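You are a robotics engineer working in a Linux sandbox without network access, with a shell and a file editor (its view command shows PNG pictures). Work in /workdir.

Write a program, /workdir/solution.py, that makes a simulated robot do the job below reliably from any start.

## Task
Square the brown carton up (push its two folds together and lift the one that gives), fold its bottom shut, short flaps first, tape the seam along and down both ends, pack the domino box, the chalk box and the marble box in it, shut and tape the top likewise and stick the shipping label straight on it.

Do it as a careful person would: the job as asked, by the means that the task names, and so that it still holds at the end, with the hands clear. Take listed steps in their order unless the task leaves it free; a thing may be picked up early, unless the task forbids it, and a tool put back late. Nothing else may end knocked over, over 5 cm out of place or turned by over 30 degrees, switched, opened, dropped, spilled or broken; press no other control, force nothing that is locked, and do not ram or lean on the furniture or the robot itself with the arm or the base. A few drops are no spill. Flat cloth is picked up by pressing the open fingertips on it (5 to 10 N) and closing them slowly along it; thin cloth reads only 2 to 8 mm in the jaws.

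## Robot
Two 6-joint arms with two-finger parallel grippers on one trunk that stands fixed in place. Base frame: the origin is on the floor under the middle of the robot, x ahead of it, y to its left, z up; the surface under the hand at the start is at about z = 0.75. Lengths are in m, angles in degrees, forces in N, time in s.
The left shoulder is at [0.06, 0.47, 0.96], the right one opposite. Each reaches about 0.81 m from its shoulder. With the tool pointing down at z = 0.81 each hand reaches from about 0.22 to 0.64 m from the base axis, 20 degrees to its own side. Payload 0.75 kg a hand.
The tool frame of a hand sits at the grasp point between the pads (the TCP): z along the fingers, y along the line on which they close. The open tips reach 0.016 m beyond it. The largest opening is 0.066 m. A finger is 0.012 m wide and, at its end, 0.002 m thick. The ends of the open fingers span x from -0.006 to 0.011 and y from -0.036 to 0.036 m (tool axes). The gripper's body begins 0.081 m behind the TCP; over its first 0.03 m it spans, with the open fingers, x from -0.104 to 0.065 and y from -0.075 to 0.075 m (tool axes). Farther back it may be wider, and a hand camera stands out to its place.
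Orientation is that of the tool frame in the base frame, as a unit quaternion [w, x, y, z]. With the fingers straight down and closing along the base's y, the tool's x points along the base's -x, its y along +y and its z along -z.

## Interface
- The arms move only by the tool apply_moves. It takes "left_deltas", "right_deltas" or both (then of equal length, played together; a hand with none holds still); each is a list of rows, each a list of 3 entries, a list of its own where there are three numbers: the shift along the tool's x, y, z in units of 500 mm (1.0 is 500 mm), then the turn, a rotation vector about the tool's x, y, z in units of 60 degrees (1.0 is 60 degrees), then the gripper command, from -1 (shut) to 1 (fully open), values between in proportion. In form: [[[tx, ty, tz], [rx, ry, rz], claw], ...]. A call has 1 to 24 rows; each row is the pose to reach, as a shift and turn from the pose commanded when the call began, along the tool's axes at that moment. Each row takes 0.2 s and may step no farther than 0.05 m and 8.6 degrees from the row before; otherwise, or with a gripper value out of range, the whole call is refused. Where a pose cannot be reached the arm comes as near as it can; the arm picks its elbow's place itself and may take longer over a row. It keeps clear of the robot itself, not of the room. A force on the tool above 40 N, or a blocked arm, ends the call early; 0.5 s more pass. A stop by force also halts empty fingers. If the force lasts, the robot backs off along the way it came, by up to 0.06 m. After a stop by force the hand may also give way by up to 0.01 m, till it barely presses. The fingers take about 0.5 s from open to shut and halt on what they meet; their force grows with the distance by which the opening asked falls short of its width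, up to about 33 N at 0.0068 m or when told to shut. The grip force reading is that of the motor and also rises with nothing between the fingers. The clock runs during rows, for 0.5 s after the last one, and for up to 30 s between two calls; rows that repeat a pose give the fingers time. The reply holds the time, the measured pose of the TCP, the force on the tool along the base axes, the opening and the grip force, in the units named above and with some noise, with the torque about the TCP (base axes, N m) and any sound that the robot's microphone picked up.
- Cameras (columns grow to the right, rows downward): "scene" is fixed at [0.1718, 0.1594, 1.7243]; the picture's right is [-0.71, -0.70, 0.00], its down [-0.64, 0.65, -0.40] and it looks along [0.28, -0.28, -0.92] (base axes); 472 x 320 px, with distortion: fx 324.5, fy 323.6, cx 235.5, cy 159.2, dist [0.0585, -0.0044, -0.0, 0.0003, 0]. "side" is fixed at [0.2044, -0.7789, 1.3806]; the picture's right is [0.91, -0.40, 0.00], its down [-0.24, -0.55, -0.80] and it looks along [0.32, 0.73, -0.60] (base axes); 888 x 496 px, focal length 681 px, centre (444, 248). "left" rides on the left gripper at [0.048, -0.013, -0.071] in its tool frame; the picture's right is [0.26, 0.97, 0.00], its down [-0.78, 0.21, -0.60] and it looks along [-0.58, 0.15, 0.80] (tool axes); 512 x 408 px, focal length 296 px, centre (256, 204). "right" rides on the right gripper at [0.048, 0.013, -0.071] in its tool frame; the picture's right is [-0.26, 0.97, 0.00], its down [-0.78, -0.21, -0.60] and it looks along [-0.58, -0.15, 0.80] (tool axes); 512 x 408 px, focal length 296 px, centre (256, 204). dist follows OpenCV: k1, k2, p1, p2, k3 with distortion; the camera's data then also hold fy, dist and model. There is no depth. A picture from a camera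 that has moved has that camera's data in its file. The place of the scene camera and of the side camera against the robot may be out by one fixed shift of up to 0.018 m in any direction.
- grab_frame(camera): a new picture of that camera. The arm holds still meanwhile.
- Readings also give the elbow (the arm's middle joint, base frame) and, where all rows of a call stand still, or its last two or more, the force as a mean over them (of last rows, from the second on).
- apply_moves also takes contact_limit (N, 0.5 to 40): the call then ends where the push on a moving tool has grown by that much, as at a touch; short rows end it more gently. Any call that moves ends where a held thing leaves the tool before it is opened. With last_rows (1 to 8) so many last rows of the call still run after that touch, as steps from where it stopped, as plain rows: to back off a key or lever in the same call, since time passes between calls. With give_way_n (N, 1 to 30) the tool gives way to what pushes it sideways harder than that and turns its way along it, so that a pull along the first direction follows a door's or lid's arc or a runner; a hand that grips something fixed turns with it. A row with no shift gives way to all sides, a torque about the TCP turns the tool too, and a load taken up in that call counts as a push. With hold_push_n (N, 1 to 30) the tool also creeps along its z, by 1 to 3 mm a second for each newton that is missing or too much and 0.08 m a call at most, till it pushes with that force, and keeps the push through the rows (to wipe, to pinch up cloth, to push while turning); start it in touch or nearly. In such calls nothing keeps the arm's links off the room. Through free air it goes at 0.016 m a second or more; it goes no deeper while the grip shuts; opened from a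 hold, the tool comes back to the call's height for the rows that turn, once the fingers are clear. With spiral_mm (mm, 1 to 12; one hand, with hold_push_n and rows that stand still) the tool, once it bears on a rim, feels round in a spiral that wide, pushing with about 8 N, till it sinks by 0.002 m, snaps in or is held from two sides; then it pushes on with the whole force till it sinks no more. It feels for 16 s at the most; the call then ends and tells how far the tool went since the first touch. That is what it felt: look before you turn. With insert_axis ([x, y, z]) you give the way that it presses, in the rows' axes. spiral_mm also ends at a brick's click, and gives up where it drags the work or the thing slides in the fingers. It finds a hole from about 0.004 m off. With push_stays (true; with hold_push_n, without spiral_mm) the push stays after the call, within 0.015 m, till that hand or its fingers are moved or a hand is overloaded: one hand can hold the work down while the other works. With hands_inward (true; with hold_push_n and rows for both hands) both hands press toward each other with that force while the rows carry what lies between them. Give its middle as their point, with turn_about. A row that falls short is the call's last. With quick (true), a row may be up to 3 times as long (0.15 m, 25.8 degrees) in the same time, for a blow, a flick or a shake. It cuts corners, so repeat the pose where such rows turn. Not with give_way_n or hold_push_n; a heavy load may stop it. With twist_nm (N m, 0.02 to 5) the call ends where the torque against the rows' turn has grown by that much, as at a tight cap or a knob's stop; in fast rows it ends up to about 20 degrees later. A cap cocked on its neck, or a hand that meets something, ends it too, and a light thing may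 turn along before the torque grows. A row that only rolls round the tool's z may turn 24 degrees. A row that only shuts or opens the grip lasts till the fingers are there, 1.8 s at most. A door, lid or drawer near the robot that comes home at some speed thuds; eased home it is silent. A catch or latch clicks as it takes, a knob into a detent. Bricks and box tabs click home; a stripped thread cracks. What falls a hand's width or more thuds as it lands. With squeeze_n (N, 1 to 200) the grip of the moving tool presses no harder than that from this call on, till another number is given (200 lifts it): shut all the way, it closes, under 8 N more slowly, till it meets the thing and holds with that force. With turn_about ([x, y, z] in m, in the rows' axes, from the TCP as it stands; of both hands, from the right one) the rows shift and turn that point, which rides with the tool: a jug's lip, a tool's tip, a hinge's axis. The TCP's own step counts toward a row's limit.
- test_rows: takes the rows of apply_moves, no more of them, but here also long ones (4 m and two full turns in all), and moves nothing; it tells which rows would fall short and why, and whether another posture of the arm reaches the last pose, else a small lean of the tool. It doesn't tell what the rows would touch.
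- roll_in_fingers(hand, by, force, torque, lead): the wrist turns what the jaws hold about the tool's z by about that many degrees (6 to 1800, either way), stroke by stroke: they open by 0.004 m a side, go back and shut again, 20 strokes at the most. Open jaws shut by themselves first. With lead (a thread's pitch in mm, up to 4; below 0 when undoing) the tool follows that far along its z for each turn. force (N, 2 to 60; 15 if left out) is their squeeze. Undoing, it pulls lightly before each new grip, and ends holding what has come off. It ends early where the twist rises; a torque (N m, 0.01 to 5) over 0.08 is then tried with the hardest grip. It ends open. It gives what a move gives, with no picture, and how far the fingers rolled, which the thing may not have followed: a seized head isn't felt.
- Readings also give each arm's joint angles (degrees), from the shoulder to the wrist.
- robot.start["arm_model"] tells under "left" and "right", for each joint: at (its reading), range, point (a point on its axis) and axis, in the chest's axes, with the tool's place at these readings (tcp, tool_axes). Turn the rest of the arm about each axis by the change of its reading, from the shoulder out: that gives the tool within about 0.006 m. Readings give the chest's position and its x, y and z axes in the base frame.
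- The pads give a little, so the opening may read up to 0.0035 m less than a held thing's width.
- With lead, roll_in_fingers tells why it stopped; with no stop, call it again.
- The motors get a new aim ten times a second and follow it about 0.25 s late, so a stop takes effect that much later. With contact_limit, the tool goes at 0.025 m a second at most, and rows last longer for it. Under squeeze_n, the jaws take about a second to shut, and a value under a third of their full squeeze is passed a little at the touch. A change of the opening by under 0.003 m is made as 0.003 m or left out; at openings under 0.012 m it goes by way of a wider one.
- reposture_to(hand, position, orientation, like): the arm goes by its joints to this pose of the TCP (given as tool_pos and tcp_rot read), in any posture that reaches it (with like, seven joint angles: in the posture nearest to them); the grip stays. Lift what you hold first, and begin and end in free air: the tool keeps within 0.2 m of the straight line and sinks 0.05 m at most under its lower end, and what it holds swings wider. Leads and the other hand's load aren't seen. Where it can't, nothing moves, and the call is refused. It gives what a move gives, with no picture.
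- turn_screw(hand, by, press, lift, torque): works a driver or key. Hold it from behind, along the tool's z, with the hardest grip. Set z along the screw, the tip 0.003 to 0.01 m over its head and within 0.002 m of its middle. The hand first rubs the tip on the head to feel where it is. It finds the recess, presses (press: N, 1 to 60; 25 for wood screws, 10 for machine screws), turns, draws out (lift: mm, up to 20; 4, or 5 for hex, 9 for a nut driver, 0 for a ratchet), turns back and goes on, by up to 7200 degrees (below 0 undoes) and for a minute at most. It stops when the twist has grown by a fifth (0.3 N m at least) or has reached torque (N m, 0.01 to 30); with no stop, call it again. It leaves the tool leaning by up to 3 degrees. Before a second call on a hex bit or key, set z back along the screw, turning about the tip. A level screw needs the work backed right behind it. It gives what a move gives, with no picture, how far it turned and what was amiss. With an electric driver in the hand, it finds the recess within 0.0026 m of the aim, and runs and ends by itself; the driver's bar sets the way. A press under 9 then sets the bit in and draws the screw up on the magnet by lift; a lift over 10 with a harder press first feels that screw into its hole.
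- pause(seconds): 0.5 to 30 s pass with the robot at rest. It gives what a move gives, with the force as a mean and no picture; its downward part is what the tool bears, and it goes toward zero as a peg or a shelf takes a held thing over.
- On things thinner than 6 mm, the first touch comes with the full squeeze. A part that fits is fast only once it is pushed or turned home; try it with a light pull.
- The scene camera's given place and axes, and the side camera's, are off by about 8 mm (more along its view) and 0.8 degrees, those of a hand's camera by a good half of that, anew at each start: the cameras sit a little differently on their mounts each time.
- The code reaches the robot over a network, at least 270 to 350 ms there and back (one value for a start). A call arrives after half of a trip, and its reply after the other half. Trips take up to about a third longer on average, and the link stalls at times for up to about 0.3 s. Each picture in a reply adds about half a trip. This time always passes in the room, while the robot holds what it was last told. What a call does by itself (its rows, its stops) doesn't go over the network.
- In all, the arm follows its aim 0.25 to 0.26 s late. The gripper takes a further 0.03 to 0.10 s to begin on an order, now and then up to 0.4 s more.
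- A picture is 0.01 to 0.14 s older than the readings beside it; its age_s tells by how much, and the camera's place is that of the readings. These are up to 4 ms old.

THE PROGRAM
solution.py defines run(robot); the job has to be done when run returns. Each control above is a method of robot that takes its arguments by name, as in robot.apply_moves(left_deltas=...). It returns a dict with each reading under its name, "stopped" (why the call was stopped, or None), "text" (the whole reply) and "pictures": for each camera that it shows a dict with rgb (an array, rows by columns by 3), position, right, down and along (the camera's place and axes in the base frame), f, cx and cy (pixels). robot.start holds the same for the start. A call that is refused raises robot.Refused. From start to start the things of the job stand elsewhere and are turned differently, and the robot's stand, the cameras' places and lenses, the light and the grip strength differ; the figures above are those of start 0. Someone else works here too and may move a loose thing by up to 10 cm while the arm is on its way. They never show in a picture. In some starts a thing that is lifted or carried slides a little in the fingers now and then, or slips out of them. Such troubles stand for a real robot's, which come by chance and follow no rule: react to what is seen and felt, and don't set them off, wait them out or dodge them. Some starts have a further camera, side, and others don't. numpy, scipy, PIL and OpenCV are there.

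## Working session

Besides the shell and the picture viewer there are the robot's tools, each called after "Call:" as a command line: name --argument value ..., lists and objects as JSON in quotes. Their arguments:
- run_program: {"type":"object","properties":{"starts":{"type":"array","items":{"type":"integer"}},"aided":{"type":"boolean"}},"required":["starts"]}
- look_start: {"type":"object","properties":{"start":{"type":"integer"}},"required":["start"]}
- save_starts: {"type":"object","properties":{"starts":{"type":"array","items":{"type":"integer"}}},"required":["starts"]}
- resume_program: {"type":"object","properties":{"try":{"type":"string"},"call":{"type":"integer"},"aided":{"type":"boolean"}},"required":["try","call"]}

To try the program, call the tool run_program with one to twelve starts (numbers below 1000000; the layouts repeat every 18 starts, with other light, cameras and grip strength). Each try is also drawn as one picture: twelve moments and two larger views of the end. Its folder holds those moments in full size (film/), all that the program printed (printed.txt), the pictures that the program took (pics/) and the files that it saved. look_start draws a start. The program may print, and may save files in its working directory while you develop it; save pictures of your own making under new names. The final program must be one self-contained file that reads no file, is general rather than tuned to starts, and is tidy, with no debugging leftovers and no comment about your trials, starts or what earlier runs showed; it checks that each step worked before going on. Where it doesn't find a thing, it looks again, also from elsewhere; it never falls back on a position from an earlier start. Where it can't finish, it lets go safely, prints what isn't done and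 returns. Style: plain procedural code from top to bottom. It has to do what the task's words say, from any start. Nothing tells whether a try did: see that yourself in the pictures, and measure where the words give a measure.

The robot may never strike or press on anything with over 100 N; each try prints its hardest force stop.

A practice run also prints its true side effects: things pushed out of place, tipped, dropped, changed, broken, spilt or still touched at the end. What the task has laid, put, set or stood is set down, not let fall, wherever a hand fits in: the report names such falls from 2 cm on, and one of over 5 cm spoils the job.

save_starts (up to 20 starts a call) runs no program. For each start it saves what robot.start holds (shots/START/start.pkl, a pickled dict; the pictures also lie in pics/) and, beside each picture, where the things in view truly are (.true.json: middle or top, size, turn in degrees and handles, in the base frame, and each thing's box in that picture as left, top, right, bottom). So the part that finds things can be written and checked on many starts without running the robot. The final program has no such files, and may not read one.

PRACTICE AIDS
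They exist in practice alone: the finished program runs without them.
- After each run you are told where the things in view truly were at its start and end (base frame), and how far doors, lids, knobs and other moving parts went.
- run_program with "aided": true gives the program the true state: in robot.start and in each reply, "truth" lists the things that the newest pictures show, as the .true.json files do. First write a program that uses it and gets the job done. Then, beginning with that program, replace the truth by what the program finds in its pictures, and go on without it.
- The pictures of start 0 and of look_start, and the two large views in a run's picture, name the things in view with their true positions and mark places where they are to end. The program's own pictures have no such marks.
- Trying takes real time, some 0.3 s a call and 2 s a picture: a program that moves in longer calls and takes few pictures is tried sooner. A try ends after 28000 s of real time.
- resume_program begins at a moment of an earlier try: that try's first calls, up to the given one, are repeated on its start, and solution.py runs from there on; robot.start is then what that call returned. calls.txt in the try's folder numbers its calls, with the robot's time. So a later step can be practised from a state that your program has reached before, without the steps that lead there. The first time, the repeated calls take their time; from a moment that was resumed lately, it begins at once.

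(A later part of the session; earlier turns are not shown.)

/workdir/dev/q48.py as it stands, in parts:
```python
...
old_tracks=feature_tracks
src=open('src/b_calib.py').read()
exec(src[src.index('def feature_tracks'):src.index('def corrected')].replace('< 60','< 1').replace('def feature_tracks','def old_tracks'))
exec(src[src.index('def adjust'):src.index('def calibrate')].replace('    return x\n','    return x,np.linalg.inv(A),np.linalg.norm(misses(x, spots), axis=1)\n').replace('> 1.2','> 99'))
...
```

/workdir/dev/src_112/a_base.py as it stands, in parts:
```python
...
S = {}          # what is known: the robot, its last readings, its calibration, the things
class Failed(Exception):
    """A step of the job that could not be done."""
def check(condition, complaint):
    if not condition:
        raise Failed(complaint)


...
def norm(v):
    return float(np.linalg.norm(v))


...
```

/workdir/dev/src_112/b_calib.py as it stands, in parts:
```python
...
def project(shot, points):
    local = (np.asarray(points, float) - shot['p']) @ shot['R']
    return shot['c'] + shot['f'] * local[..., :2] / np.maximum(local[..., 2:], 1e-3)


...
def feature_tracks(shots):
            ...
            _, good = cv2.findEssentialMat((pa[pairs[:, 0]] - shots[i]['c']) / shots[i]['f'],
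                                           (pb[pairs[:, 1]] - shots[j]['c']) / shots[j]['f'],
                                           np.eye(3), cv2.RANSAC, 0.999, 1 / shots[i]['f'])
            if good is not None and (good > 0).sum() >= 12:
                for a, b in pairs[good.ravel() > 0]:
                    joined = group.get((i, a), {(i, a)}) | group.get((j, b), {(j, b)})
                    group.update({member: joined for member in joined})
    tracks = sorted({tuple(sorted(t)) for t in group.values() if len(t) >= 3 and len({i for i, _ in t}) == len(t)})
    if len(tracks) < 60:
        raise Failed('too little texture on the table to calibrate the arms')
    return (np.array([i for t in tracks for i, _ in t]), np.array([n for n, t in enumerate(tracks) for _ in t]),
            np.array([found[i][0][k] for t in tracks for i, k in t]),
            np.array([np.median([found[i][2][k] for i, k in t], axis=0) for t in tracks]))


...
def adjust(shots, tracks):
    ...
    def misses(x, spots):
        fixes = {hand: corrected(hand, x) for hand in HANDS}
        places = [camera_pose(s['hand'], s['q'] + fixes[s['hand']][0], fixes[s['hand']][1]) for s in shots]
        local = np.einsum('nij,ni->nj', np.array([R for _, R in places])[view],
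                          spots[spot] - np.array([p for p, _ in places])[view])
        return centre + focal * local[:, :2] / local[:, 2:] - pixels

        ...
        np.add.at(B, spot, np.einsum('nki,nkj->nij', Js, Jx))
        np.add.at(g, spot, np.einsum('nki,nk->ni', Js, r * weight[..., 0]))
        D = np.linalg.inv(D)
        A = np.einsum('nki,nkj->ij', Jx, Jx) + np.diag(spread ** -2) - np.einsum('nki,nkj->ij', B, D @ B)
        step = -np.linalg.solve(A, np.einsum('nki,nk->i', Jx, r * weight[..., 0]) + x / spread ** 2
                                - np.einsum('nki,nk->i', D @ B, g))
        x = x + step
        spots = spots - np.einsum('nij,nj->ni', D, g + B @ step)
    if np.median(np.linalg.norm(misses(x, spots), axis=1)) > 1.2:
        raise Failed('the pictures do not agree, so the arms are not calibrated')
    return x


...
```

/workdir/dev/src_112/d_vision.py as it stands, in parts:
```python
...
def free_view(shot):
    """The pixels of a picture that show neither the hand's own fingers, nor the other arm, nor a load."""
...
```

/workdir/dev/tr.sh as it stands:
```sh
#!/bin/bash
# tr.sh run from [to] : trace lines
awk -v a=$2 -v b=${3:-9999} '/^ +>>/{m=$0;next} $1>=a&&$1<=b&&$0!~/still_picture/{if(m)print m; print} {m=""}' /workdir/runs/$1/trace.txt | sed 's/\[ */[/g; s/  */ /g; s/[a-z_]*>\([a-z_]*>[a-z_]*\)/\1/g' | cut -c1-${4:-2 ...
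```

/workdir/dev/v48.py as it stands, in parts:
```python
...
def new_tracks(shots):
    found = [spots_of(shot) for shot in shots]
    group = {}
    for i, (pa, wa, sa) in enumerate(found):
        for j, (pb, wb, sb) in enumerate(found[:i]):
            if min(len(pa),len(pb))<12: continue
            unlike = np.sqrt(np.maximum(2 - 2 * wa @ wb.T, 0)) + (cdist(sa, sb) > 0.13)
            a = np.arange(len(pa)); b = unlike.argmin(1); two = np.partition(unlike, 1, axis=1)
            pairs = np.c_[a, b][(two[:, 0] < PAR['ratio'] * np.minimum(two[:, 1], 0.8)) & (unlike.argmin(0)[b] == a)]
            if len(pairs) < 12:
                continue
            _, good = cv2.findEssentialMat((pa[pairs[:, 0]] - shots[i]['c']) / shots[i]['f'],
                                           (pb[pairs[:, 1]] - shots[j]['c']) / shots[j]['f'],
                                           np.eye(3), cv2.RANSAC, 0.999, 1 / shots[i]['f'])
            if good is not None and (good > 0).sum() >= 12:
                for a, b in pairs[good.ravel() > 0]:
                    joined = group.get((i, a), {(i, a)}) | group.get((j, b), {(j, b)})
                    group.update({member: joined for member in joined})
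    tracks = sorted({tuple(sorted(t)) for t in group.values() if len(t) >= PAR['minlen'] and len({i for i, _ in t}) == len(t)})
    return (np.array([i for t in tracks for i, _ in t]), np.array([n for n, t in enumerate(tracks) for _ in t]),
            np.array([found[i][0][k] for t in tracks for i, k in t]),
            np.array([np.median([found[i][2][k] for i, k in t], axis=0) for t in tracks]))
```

```bash
cd /workdir; cat > /tmp/ed1.py <<'EOF'
s=open('src/b_calib.py').read()
a=s.index('def feature_tracks'); b=s.index("            if len(pairs) < 12:")
s=s[:a]+'''def texture_spots(shot, pitch=0.0012):
    """Spots of texture in a picture: their pixels, how they look from straight above, and their rough places."""
    grid = np.dstack(np.meshgrid(np.arange(0.2, 0.9, pitch), np.arange(0.6, -0.7, -pitch), [S['table'] + 0.01]))
    pixels = project(shot, grid).astype(np.float32)
    free = cv2.remap(free_view(shot), pixels, None, cv2.INTER_NEAREST) * (np.linalg.norm(grid - shot['p'], axis=-1) < 0.62)
    left, top, width, height = cv2.boundingRect(free)
    grid, pixels, free = (image[top:top + height, left:left + width] for image in (grid, pixels, free))
    grey = cv2.remap(shot['rgb'].astype(np.float32).mean(2), pixels, None, cv2.INTER_CUBIC)
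    fine = grey - cv2.GaussianBlur(grey, (0, 0), 8)
    even = np.clip(128 + 50 * fine / np.sqrt(cv2.GaussianBlur(fine ** 2, (0, 0), 8) + 16), 0, 255).astype(np.uint8)
    sift = cv2.SIFT_create(contrastThreshold=0.02)
    keys = sorted({key.pt: key for key in sift.detect(even, free)}.values(), key=lambda key: -key.response)[:1500]
    for key in keys:
        key.angle = 0
    keys, words = sift.compute(even, keys)
    spots = grid[0, 0] + (np.array([key.pt for key in keys]) - 0.25) @ [X, -Y] * pitch
    return project(shot, spots), np.sqrt(words / words.sum(1, keepdims=True)), spots


def feature_tracks(shots):
    """Spots of texture seen in three or more pictures: picture index, spot index, pixel, first guess of the spots."""
    found, group = [texture_spots(shot) for shot in shots], {}
    for i, (pa, wa, sa) in enumerate(found):
        for j, (pb, wb, sb) in enumerate(found[:i]):
            unlike = np.sqrt(np.maximum(2 - 2 * wa @ wb.T, 0)) + (cdist(sa, sb) > 0.13)
            pairs, two = np.c_[np.arange(len(pa)), unlike.argmin(1)], np.partition(unlike, 1, axis=1)
            pairs = pairs[(two[:, 0] < 0.8 * np.minimum(two[:, 1], 0.8)) & (unlike.argmin(0)[pairs[:, 1]] == pairs[:, 0])]
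'''+s[b:]
s=s.replace('''    if len(tracks) < 60:
        raise Failed('too little texture on the table to calibrate the arms')
''','''    check(len(tracks) >= 40, 'the table shows too little texture to calibrate the arms')
''')
s=s.replace('''    if np.median(np.linalg.norm(misses(x, spots), axis=1)) > 1.2:
        raise Failed('the pictures do not agree, so the arms are not calibrated')
''','''    check(np.median(np.linalg.norm(misses(x, spots), axis=1)) < 1.2, 'the pictures do not agree, so the arms are not calibrated')
''')
open('src/b_calib.py','w').write(s)
EOF
python /tmp/ed1.py
sed -i "s#src=open('src/b_calib.py').read()#src=open('dev/src_112/b_calib.py').read()#" dev/q48.py; mv dev/v48.py dev/v48_old.py; echo "new_tracks=feature_tracks" > dev/v48.py
(python dev/q48.py 113_start72 113_start73 113_start76 113_start78 113_start89 113_start95 107_start64 107_start65 107_start71 107_start82 107_start85 > /tmp/a.txt 2>&1 &); python dev/q48.py 097_start14 097_start15 097_start16 097_start29 097_start30 097_start31 098_start25 098_start36 098_start37 098_start40 098_start41 | cut -d'|' -f2-; cut -d'|' -f2- /tmp/a.txt
```

```text
 n 664 L1355 R1479 min 99 res0.34 out0.07 sd L0.2 R0.2 13s | d L0.7 R0.3
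 n 528 L1037 R1167 min 95 res0.31 out0.07 sd L0.3 R0.2 15s | d L0.2 R0.6
 n 819 L1053 R2309 min102 res0.30 out0.05 sd L0.2 R0.2 13s | d L1.3 R0.9
 n 566 L1158 R1252 min 68 res0.33 out0.06 sd L0.3 R0.2 14s | d L1.2 R1.2
 n 661 L 986 R1762 min103 res0.31 out0.05 sd L0.3 R0.2 12s | d L1.2 R0.8
 n1030 L 757 R3379 min 77 res0.31 out0.03 sd L0.3 R0.2 14s | d L1.2 R0.9
 n 497 L1376 R 749 min 48 res0.32 out0.05 sd L0.3 R0.3 12s | d L1.5 R0.9
 n 407 L 975 R 638 min 36 res0.34 out0.08 sd L0.4 R0.3 13s | d L1.2 R1.4
 n 328 L 897 R 412 min 24 res0.31 out0.07 sd L0.5 R0.4 15s | d L1.0 R1.1
 n 705 L1519 R1585 min 93 res0.36 out0.06 sd L0.2 R0.2 12s | d L1.4 R2.1
 n 541 L1028 R1314 min 64 res0.38 out0.08 sd L0.3 R0.2 14s | d L0.3 R0.6
 n 704 L1561 R1269 min 92 res0.33 out0.06 sd L0.3 R0.2 14s | d L1.0 R1.2
 n 574 L1584 R 760 min 60 res0.35 out0.05 sd L0.3 R0.2 15s | d L1.9 R1.2
 n 476 L1332 R 781 min 34 res0.38 out0.08 sd L0.3 R0.3 15s | d L2.2 R0.7
 n 502 L1029 R1170 min 51 res0.35 out0.06 sd L0.3 R0.2 14s | d L5.4 R3.0
 n 777 L1632 R1627 min131 res0.35 out0.08 sd L0.2 R0.2 13s | d L0.8 R0.5
 n 405 L1003 R 642 min 36 res0.44 out0.18 sd L0.4 R0.3 15s | d L2.1 R2.6
 n 617 L1510 R1146 min 69 res0.31 out0.06 sd L0.2 R0.2 14s | d L0.2 R0.6
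 n 494 L1291 R 920 min 56 res0.35 out0.09 sd L0.3 R0.2 16s | d L0.9 R0.4
 n 772 L1138 R2142 min 79 res0.33 out0.06 sd L0.2 R0.2 15s | d L0.5 R0.4
 n 727 L1557 R1600 min109 res0.34 out0.06 sd L0.2 R0.2 12s | d L0.4 R0.6
```

```bash
cd /workdir; bash dev/tr.sh 113_start74 345 400 190 | grep -v 'look>' | sed 's/ C\[.*//' | head -50; grep -a 'chalk\|push_clear\|set_box' runs/113_start74/log.txt | cut -c1-200; echo; grep -a 'chalk\|push_clear\|set_box' runs/113_start72/log.txt | cut -c1-200;  grep -n 'stopped' runs/113_start72/trace.txt | cut -c1-200
```

```text
345 t=764 fill>gpack>hand_overg>set_box L [302 -29 782] e[0 1 -1] F[0 1 2] g53.8 |
346 t=766 fill>gpack>hand_overg>set_box>set_grip L [302 -29 781] e[0 1 -2] F[1 -4 0] g64.7 |
347 t=768 fill>gpack>hand_overg>set_box L [301 -31 900] e[0 -1 2] F[-1 0 -5] g64.7 |
348 t=771 fill>gpack>stowpick_box>reach_formake_room>park>travel L [281 364 1006] e[3 -4 0] F[5 -3 2] g64.7 |
349 t=774 fill>gpack>stowpick_box>reach_for>travel R [302 -31 856] e[0 0 3] F[-5 -7 0] g66.0 |
352 t=777 fill>gpack>stow>pick_box R [301 -28 817] e[-1 1 4] F[1 2 3] g66.0 |
353 t=779 fill>gpack>stow>pick_box R [301 -27 784] e[-1 2 1] F[0 1 2] g66.0 |
354 t=782 fill>gpack>stowpick_box>set_grip R [300 -30 781] e[-1 0 -2] F[-2 -2 1] g0.0 |
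355 t=784 fill>gpack>stowpick_box>set_grip R [301 -30 781] e[-1 -1 -1] F[-1 -2 -1] g66.0 |
356 t=785 fill>gpack>stow>pick_box R [303 -30 857] e[1 0 4] F[0 0 -3] g66.0 |
357 t=786 fill>gpack>stowpick_box>reach_for>travel R [303 -28 857] e[1 1 4] F[4 6 0] g66.0 |
369 t=811 fill>gpack>hand_overpick_box>gpush_clear>reach_for>travel R [233 -106 892] e[0 2 51] F[1 2 2] g0.0 |
370 t=812 fill>gpack>hand_overpick_box>gpush_clear>reach_for>travel R [233 -106 843] e[0 2 2] F[1 1 2] g0.0 |
382 t=830 fill>gpack>hand_overpick_box>gpush_clear>reach_for>travel R [236 -105 841] e[3 2 0] F[0 0 2] g0.0 |
383 t=832 fill>gpack>hand_overpick_box>g>push_clear R [234 -106 783] e[1 1 1] F[1 1 3] g0.0 |
384 t=834 fill>gpack>hand_overpick_box>g>push_clear R [269 -117 781] e[-1 -1 0] F[-5 -7 2] g0.0 |
385 t=836 fill>gpack>hand_overpick_box>gpush_clear>shift R [258 -114 842] e[-2 0 1] F[0 0 -4] g0.0 |
395 t=852 let_go>lift_off L [216 121 992] e[-1 -1 -2] F[1 -1 -5] g64.7 |
396 t=855 park>travel L [280 368 1006] e[2 0 0] F[6 -2 1] g64.7 |
397 t=858 let_go>lift_off R [318 -89 1009] e[0 -1 1] F[-1 0 -4] g65.7 |
398 t=863 park>travel R [296 -347 1013] e[18 21 7] F[6 3 2] g65.7 |
399 t=864 park>travel R [280 -368 1006] e[2 1 0] F[4 3 2] g65.7 |
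312 set_box ('left', 'domino box')
332 set_box ('right', 'domino box')
347 set_box ('left', 'chalk box')
368 still_there chalk box
381 still_there chalk box
394 push_clear (array([  0.3219,  -0.1421,   0.7514, 161.2689]), [0.315, -0.14, 0.764])

318 set_box ('left', 'domino box')
339 set_box ('right', 'domino box')
355 still_there chalk box
367 still_there chalk box
381 push_clear (array([ 0.4634,  0.1101,  0.7548, 90.3505]), [0.463, 0.12, 0.77])
393 still_there chalk box
406 push_clear (array([  0.479 ,  -0.005 ,   0.7529, 109.0686]), [0.48, 0.004, 0.764])
417 set_box ('left', 'chalk box')
436 set_box ('right', 'chalk box')
451 set_box ('left', 'marble box')
470 set_box ('right', 'marble box')
312:      >> ['stopped in row 7 (left hand): the force on the tool passed its limit at 40 N (the readings are from after the stop); the commanded pose is now the measured one'] [[46, 40, 87, -27, 53, 
```

```bash
cd /workdir; cat runs/113_start74/marks.txt | tail -3; sed -n 1,75p dev/dbg.py | cut -c1-250
```

```text
stand_carton2 289 t 637 cpu 51
turn_over1 289 t 637 cpu 51
failed 394 t 846 cpu 77


# ---- dev only
import pickle, os, time, traceback
np.set_printoptions(precision=4, suppress=True, linewidth=170)
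DBG={'n':0,'T':{},'now':{},'quiet':False}
START=int(os.getcwd().split('start')[-1]) if 'start' in os.getcwd() else -1
def A(*v): return np.array(v,float)
_call=call; _picture=picture
def call(name,**kw):
    r=_call(name,**kw); DBG['n']+=1
    if r.get('truth'):
        DBG['now']={t['name']:t for t in r['truth']}; DBG['T'].update(DBG['now'])
    if 'time' in r:
        extra=[l for l in r['text'].split('\n') if not l.startswith(('time','left_','right_','chest','left joints','right joints','stops so far'))]
        if extra and not DBG['quiet']: print('   >>',DBG['n'],[e[:150] for e in extra])
        with open('trace.txt','a') as f:
            where='>'.join(x.name for x in traceback.extract_stack()[:-1] if x.filename.endswith('solution.py') and x.name not in('run','stages','move','swing_joints','play','follow','<module>','call'))
            if extra: f.write('      >> %s %s\n'%([e[:200] for e in extra],[np.round(joints(h)).astype(int).tolist() for h in HANDS]))
            f.write('%d t=%.0f %s %s | %s\n'%(DBG['n'],r['time'],where,' '.join('%s %s e%s F%s g%.1f'%(h[0].upper(),np.round(pose(h)[0]*1000).astype(int),np.round((pose(h)[0]-aim(h)[0])*1000).astype(int),np.round(r[h+'_wrist_force']).astype(int),gap(
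    return r
def picture(hand):
    s=_picture(hand); s['n']=DBG['n']; pickle.dump(dict(s,truth=DBG.get('now'),things=dict(S['things'])),open('shot_%03d.pkl'%DBG['n'],'wb')); return s
def mark(name):
    open('marks.txt','a').write('%s %d t %.0f cpu %.0f\n'%(name,DBG['n'],S['read']['time'],time.process_time())); pickle.dump(({k:v for k,v in S.items() if k!='robot'},DBG),open(f'state_{name}.pkl','wb'))
def resume(robot,run,name):
    a,b=pickle.load(open(f'/workdir/runs/{run}/state_{name}.pkl','rb')); S.update(heard=''); S.update(a); [S[h].setdefault('gain',np.ones(3)) for h in HANDS]; DBG.update(b); S['robot']=robot; patch_view()
def ctruth(T=None):
    """front wall centre, axes (u,v,w), theta, flaps from whatever truth parts are listed"""
    T=T or DBG['now']; P={n[13:]:t for n,t in T.items() if n.startswith('brown carton ') and 'pivot' in t}
    w=[P[n]['now'] for n in('left wall','right wall') if n in P]+[180-P[n]['now'] for n in('back wall',) if n in P]
    t=w[0] if w else DBG.get('theta',90); DBG['theta']=t
    e=A(-cosd(t),0,sind(t)); n=A(sind(t),0,cosd(t)); a=A(.11,0,.0015); b=A(-.11,0,.0015); U,V=X,Y
    M={'left wall':(a+.15*e,-V),'right wall':(b,-V),'back wall':(b+.15*e,-V)}
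    for end,s in(('bottom',-1),('top',1)):
        M[f'front {end} flap']=(s*.0505*V,-s*U); M[f'back {end} flap']=(b+.15*e+A(.11,0,.00175)+s*.0505*V,s*U)
        M[f'left {end} flap']=(a+.075*e+n*.00175+s*.047*V,-s*e); M[f'right {end} flap']=(b+.075*e-n*.00175+s*.047*V,s*e)
    ks=[k for k in P if k in M]
    if len(ks)<2: return None
    F=A(1,-1,1); m=np.array([M[k][0]*F for k in ks]); d=np.array([P[k]['pivot'] for k in ks])
    H=(d-d.mean(0)).T@(m-m.mean(0))+0.01*sum(np.outer(P[k]['axis'],M[k][1]*F) for k in ks)
    Uu,_,Vt=np.linalg.svd(H); R=Uu@np.diag([1,1,np.linalg.det(Uu@Vt)])@Vt
    return d.mean(0)-R@m.mean(0),R*F,t,{''.join(x[0] if x not in('back','bottom') else x[:2] for x in k.split()[:2]):P[k]['now'] for k in ks if 'flap' in k}
def ctext(T=None):
    c=ctruth(T)
    if c is None: return ''
    O,R,t,f=c; mid=O+R@A(-.075*cosd(t),0,.075*sind(t)+.0015)
    return 'C%s y%.1f up%s th%.0f %s'%(np.round(mid*1000).astype(int),wrap(yaw_of(R[:,0] if abs(R[2,0])<.7 else R[:,2]),180),np.round(np.degrees(np.arcsin(R[2]))).astype(int),t,' '.join('%s=%.0f'%kv for kv in sorted(f.items()) if abs(kv[1])>2))
def side():
    if "side" in DBG.get("cams",()): call("grab_frame",camera="side")
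def scene(): call('grab_frame',camera='scene')
def gtruth():
    g=DBG['now'].get('red tape gun')
    if not g: return None
    p,R=pose('right'); d=unit(np.array(g['centre'])-g['handles'][0]); z=unit(R[:,2]-d*(d@R[:,2])); a=turn(z*10.3)@d; b=np.cross(-z,a)
    return np.array(g['centre'])+a*.037+b*.009+z*.029,np.column_stack([a,b,-z])
def gtext():
    g=gtruth()
    if 'gun' in S['things'] or g is None or 'carton' not in S['things']: return ''
    p,R=pose('right'); r=g[0]+g[1]@ROLLER; m,t,w=seam(); c=ctruth()
    if c: m=c[0]+c[1]@A(-.075*cosd(c[2]),0,.075*sind(c[2])+.0015)
    return ' G piv%.0f inp%.0f tool%s carton%s'%(np.degrees(np.arcsin(g[1][:,0]@R[:,2])),np.degrees(np.arcsin(g[1][:,0]@R[:,1])),np.round(R.T@(r-p)*1000).astype(int),np.round(A(t,w,Z)@(r-m)*1000).astype(int))
def rep(tag):
    print(tag,DBG['n'],np.round(S['things']['carton'][:3]*1000),np.round(S['things']['carton'][3:11]),ctext()); mark(tag)
def rep(tag):
    print(tag,DBG['n'],np.round(S['things']['carton'][:3]*1000),np.round(S['things']['carton'][3:11]),ctext()); mark(tag)
def guarded(f):
    try: f()
    except Failed as e: print('FAILED',e,[(x.name,x.lineno) for x in traceback.extract_tb(e.__traceback__)][1:]); mark('failed')

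def patch_view():
    for h in HANDS:
        if 'view' not in S[h]:
            s=situated(dict(rgb=np.zeros((408,512,3),np.uint8),f=296.0,c=A(255.5,203.5),hand=h,q=PARKED[h],other=PARKED[h],gap=.066))
            S[h]['view']=dict(f=s['f'],c=s['c'],free=free_view(dict(s,masks=s['masks'][:2])))
```

```bash
cd /workdir && wc -l src/*.py && cat src/k_pack.py
```

```text
   365 src/a_base.py
   187 src/b_calib.py
   193 src/c_room.py
   210 src/d_vision.py
   103 src/e_things.py
   159 src/f_look.py
   234 src/g_square.py
   139 src/h_turn.py
   194 src/i_fold.py
   287 src/j_tape.py
   187 src/k_pack.py
   115 src/l_label.py
    22 src/y_job.py
    29 src/z_run.py
  2424 total


# ---------------------------------------------------------------- packing

STOWED = {          # how far toward the carton's near end each box goes, on to which height, and how the hand may lean
    'domino box': (0.032, 0.007, (0, 8)), 'chalk box': (0.035, 0.041, (0, 8)), 'marble box': (-0.0735, 0.007, (22, 27, 32))}


def pack_spot():
    """The carton's place for packing: far to the right, which leaves table that both hands reach."""
    x = upright(True)
    side = x[:3] + np.outer((-0.06, 0, 0.06), X) - Y * (WIDE + 0.01)
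    x[1] -= max([far for far in np.arange(0, 0.101, 0.01) if bare_round(side - Y * far).min() > 0.012] or [0])
    x[YAW] = 0
    return x


def flare_flaps():
    """Bend both long flaps outward at once, so that a hand gets down between them."""
    def flaring(hand, angle, option):
        k = LEFT if hand == 'left' else RIGHT
        return on_edge(k, angle, 0.055, *option, (outward(k) * 2 - Z * 4) * ramp(angle, 5, -22))

    chosen = {hand: approach(hand, list(product((20, 35, 5), (48, 56, 64))), lambda option: [
        shifted(flaring(hand, 8, option), Z * 0.045), flaring(hand, 0, option), flaring(hand, -62, option)]) for hand in HANDS}

    def poses_at(angle, up=0.0):
        return {hand: shifted(flaring(hand, angle, chosen[hand]), Z * up) if up else flaring(hand, angle, chosen[hand]) for hand in HANDS}

    move(**poses_at(8, 0.005), step=0.012)
    sweep(poses_at, 5, -62, 4, hold=1)
    sweep(lambda angle: poses_at(angle, 0.002), -62, -25, 6)
    move(**poses_at(-25, 0.05))
    note_flaps(left=-28, right=-28)
    see_carton(flaps=(LEFT, RIGHT))


def grasps(name, leans):
    """Ways to hold a box by its sides: the tool's pose in the box's axes, which may be turned to look alike."""
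    return [(*placed(Z * (ITEMS[name][2] - 0.014), axes_zx(X * sind(lean) - Z * cosd(lean), X * sense), (0.002, 0, TIP)), more)
            for lean, sense, more in product(leans, (-1, 1), range(0, 360, TOPS[name][4]))]


def holding(place, grasp, grip=-1.0, up=0.0):
    """A hand's pose on a box at this place."""
    return place[:3] + about_z(place[YAW]) @ grasp[0] + Z * up, about_z(place[YAW]) @ grasp[1], grip


def box_poses(name, x, grasp, way):
    """A hand's poses from over a box at x down to it, and with it through the places of a way."""
    x, grip = x + [0, 0, 0, grasp[2]], claw(ITEMS[name][1])
    lifted, over = holding(x, grasp, grip, way[0][2] - x[2]), holding(way[0], grasp, grip)
    return [holding(x, grasp, 1.0, 0.07), holding(x, grasp, 1.0), lifted, *between(lifted, over, 3)] + [
        holding(place, grasp, grip) for place in way[1:]]


def stowing(name):
    """The places of a box on its way down into the carton."""
    (near, floor, _), (middle, t, _) = STOWED[name], seam()
    return [np.r_[(middle + t * near * part)[:2], middle[2] - HIGH - 0.002 + up, yaw_of(-t)]
            for part, up in ((0.6, 0.195), (0.6, 0.08), (1, 0.07), (1, floor - 0.001))]


def stowing_cost(name, x):
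    """What speaks against the right hand packing a box that lies at x."""
    boxes = room(name)
    return min(rate('right', box_poses(name, x, grasp, stowing(name))[:4], boxes)[0] for grasp in grasps(name, STOWED[name][2][:1]))


def push_clear(name):
    """Push a box out from where no hand can grip it, with the shut fingertips behind it."""
    def poses_of(option):
        (quarter, far, lean, slant, turned), x, size = option, S['things'][name], ITEMS[name]
        out = heading(x[YAW] + 90 * quarter)
        p, R = placed(x[:3] + Z * (size[2] - 0.014) - out * (size[quarter % 2] / 2 + 0.017),
                      turn(out * slant) @ axes_zy(-out * sind(lean) - Z * cosd(lean), about_z(turned) @ out), (0.0025, 0, TIP))
        return [(p + Z * 0.06, R, -1.0), (p, R, -1.0), (p + out * (far + 0.008), R, -1.0)]

    def options():
        x, boxes = S['things'][name], room(name, 'table')
        for quarter, far in product(range(4), (0.03, 0.055, 0.08, 0.12)):
            way = np.linspace(x, x + np.r_[heading(x[YAW] + 90 * quarter) * far, 0], 5)
            free = [clearance((model_of(name)(place)[0][:, 0], 0), boxes) for place in way]
            if way[-1, 0] > S['things']['stand'][0] - TABLE_BEFORE_STAND + 0.02 and min(free) > min(free[0], 0.008) - 0.002:
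                cost = min(6, *(rate(hand, box_poses(name, way[-1], grasp, way[-1:])[:2], boxes)[0]
                                for hand in HANDS for grasp in grasps(name, (0, 14)))) + 3 * ramp(free[-1], 0.11, 0) + 15 * far
                yield from ((cost + (how[0] + abs(how[1])) / 30, (quarter, far, *how))
                            for how in product((0, 12, 24), (0, 18, -18), range(0, 360, 90)))

    found, boxes = list(options()), room(name)
    hand = min(HANDS, key=lambda hand: min([cost + rate(hand, poses_of(option), boxes)[0] for cost, option in found] or [0]))
    _, behind, away = poses_of(reach_for(name, hand, options, poses_of))
    if move(**{hand: behind}, step=0.01, hold=1) and pose(hand)[0][2] < behind[0][2] + 0.007:
        move(**{hand: away}, step=0.008, hold=1)
        S['things'][name] = S['things'][name] + np.r_[away[0] - behind[0], 0]
    shift(hand, Z * 0.06 - unit(away[0] - behind[0]) * 0.01)
    find(name)


def pick_box(hand, name, leans, ways):
    """Grip a box and take it to the beginning of the best of some (cost, way) pairs. Gives grasp and way if it is held."""
    def poses_of(option):
        return box_poses(name, S['things'][name], *option)

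    options = [(cost + lean / 200, (grasp, way)) for (cost, way), lean in product(ways, leans) for grasp in grasps(name, [lean])]
    before = S['things'][name]
    try:
        option = reach_for(name, hand, lambda: options, poses_of)
    except Failed:
        return push_clear(name) if S['things'][name] is before else None
    above, at, lifted, *_ = poses_of(option)
    move(**{hand: shifted(at, Z * 0.03)})
    move(**{hand: at}, step=0.01, hold=1)
    if pose(hand)[0][2] < at[0][2] + 0.006:
        set_grip(hand, -1, hold=6, squeeze_n=12)
    if not -0.005 < gap(hand) - ITEMS[name][1] < 0.004:
        set_grip(hand, 1.0)
        move(**{hand: above})
        return None
    over = holding(option[1][0], option[0])
    poses = between(aim(hand), (*lifted[:2], -1.0), rows_needed(at, lifted, 0.02))
    if carry(hand, poses + between(poses[-1], over, rows_needed(lifted, over, 0.025))):
        S['things'][name] = option[1][0]
        S[hand]['load'] = (points_of(name) - over[0]) @ over[1]
        return option
    find(name)
    return None


def set_box(hand, name, grasp, way):
    """Lower a held box along a way, let go of it and come back."""
    move(**{hand: holding(way[0], grasp)}, step=0.02)
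    for place in way[1:]:
        move(**{hand: holding(place, grasp)}, step=0.008 + 0.1 * (place[2] - way[-1][2]), hold=1)
    set_grip(hand, claw(ITEMS[name][1] + 0.011), hold=3)
    empty(hand)
    S['things'][name] = way[-1]
    for place in way[-2::-1]:
        move(**{hand: holding(place, grasp, claw(ITEMS[name][1] + 0.011))}, step=0.02)


def hand_over(name):
    """Set a box down with the left hand on bare table where the right one can take it."""
    boxes, places = room(name, 'table'), []
    for x, y, yaw in product(np.arange(0.24, 0.49, 0.015), np.arange(-0.12, 0.09, 0.01), range(-90, 90, 15)):
        place = np.array([x, y, S['table'] - 0.001, yaw])
        points = model_of(name)(place)[0][:, 0]
        if bare_round(points).min() > 0.01 and clearance((points, 0), boxes) > 0.025:
            places.append(place)
    places = np.random.default_rng(0).permutation(places)[:200]
    ways = [(stowing_cost(name, place), [place + [0, 0, LABEL[2] + 0.04, 0], place]) for place in places]
    option = pick_box('left', name, (0, 14, 28), [way for way in ways if way[0] < 2][:50])
    if option:
        set_box('left', name, *option)


def stow(name):
    """Set a box into the carton with the right hand, and see where it has come to lie."""
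    option = pick_box('right', name, STOWED[name][2], [(0, stowing(name))])
    if option:
        before = S['things']['carton']
        see_carton(['left'])
        if norm(S['things']['carton'][:2] - before[:2]) < 0.008:
            S['things']['carton'] = before
        set_box('right', name, option[0], stowing(name))
        still_there('carton', ['right'])
        still_there(name, ['right'])


def in_carton(name):
    middle, t, w = seam()
    off = S['things'][name][:3] - middle
    return abs(off @ t) < LONG and abs(off @ w) < WIDE and off[2] < 0


def pack():
    for name in ITEMS:
        for _ in range(9):
            if in_carton(name):
                break
            if stowing_cost(name, S['things'][name]) < 3:
                stow(name)
            else:
                hand_over(name)
        check(in_carton(name), f'the {name} is not in the carton')
    for name in ITEMS:
        del S['things'][name]
```

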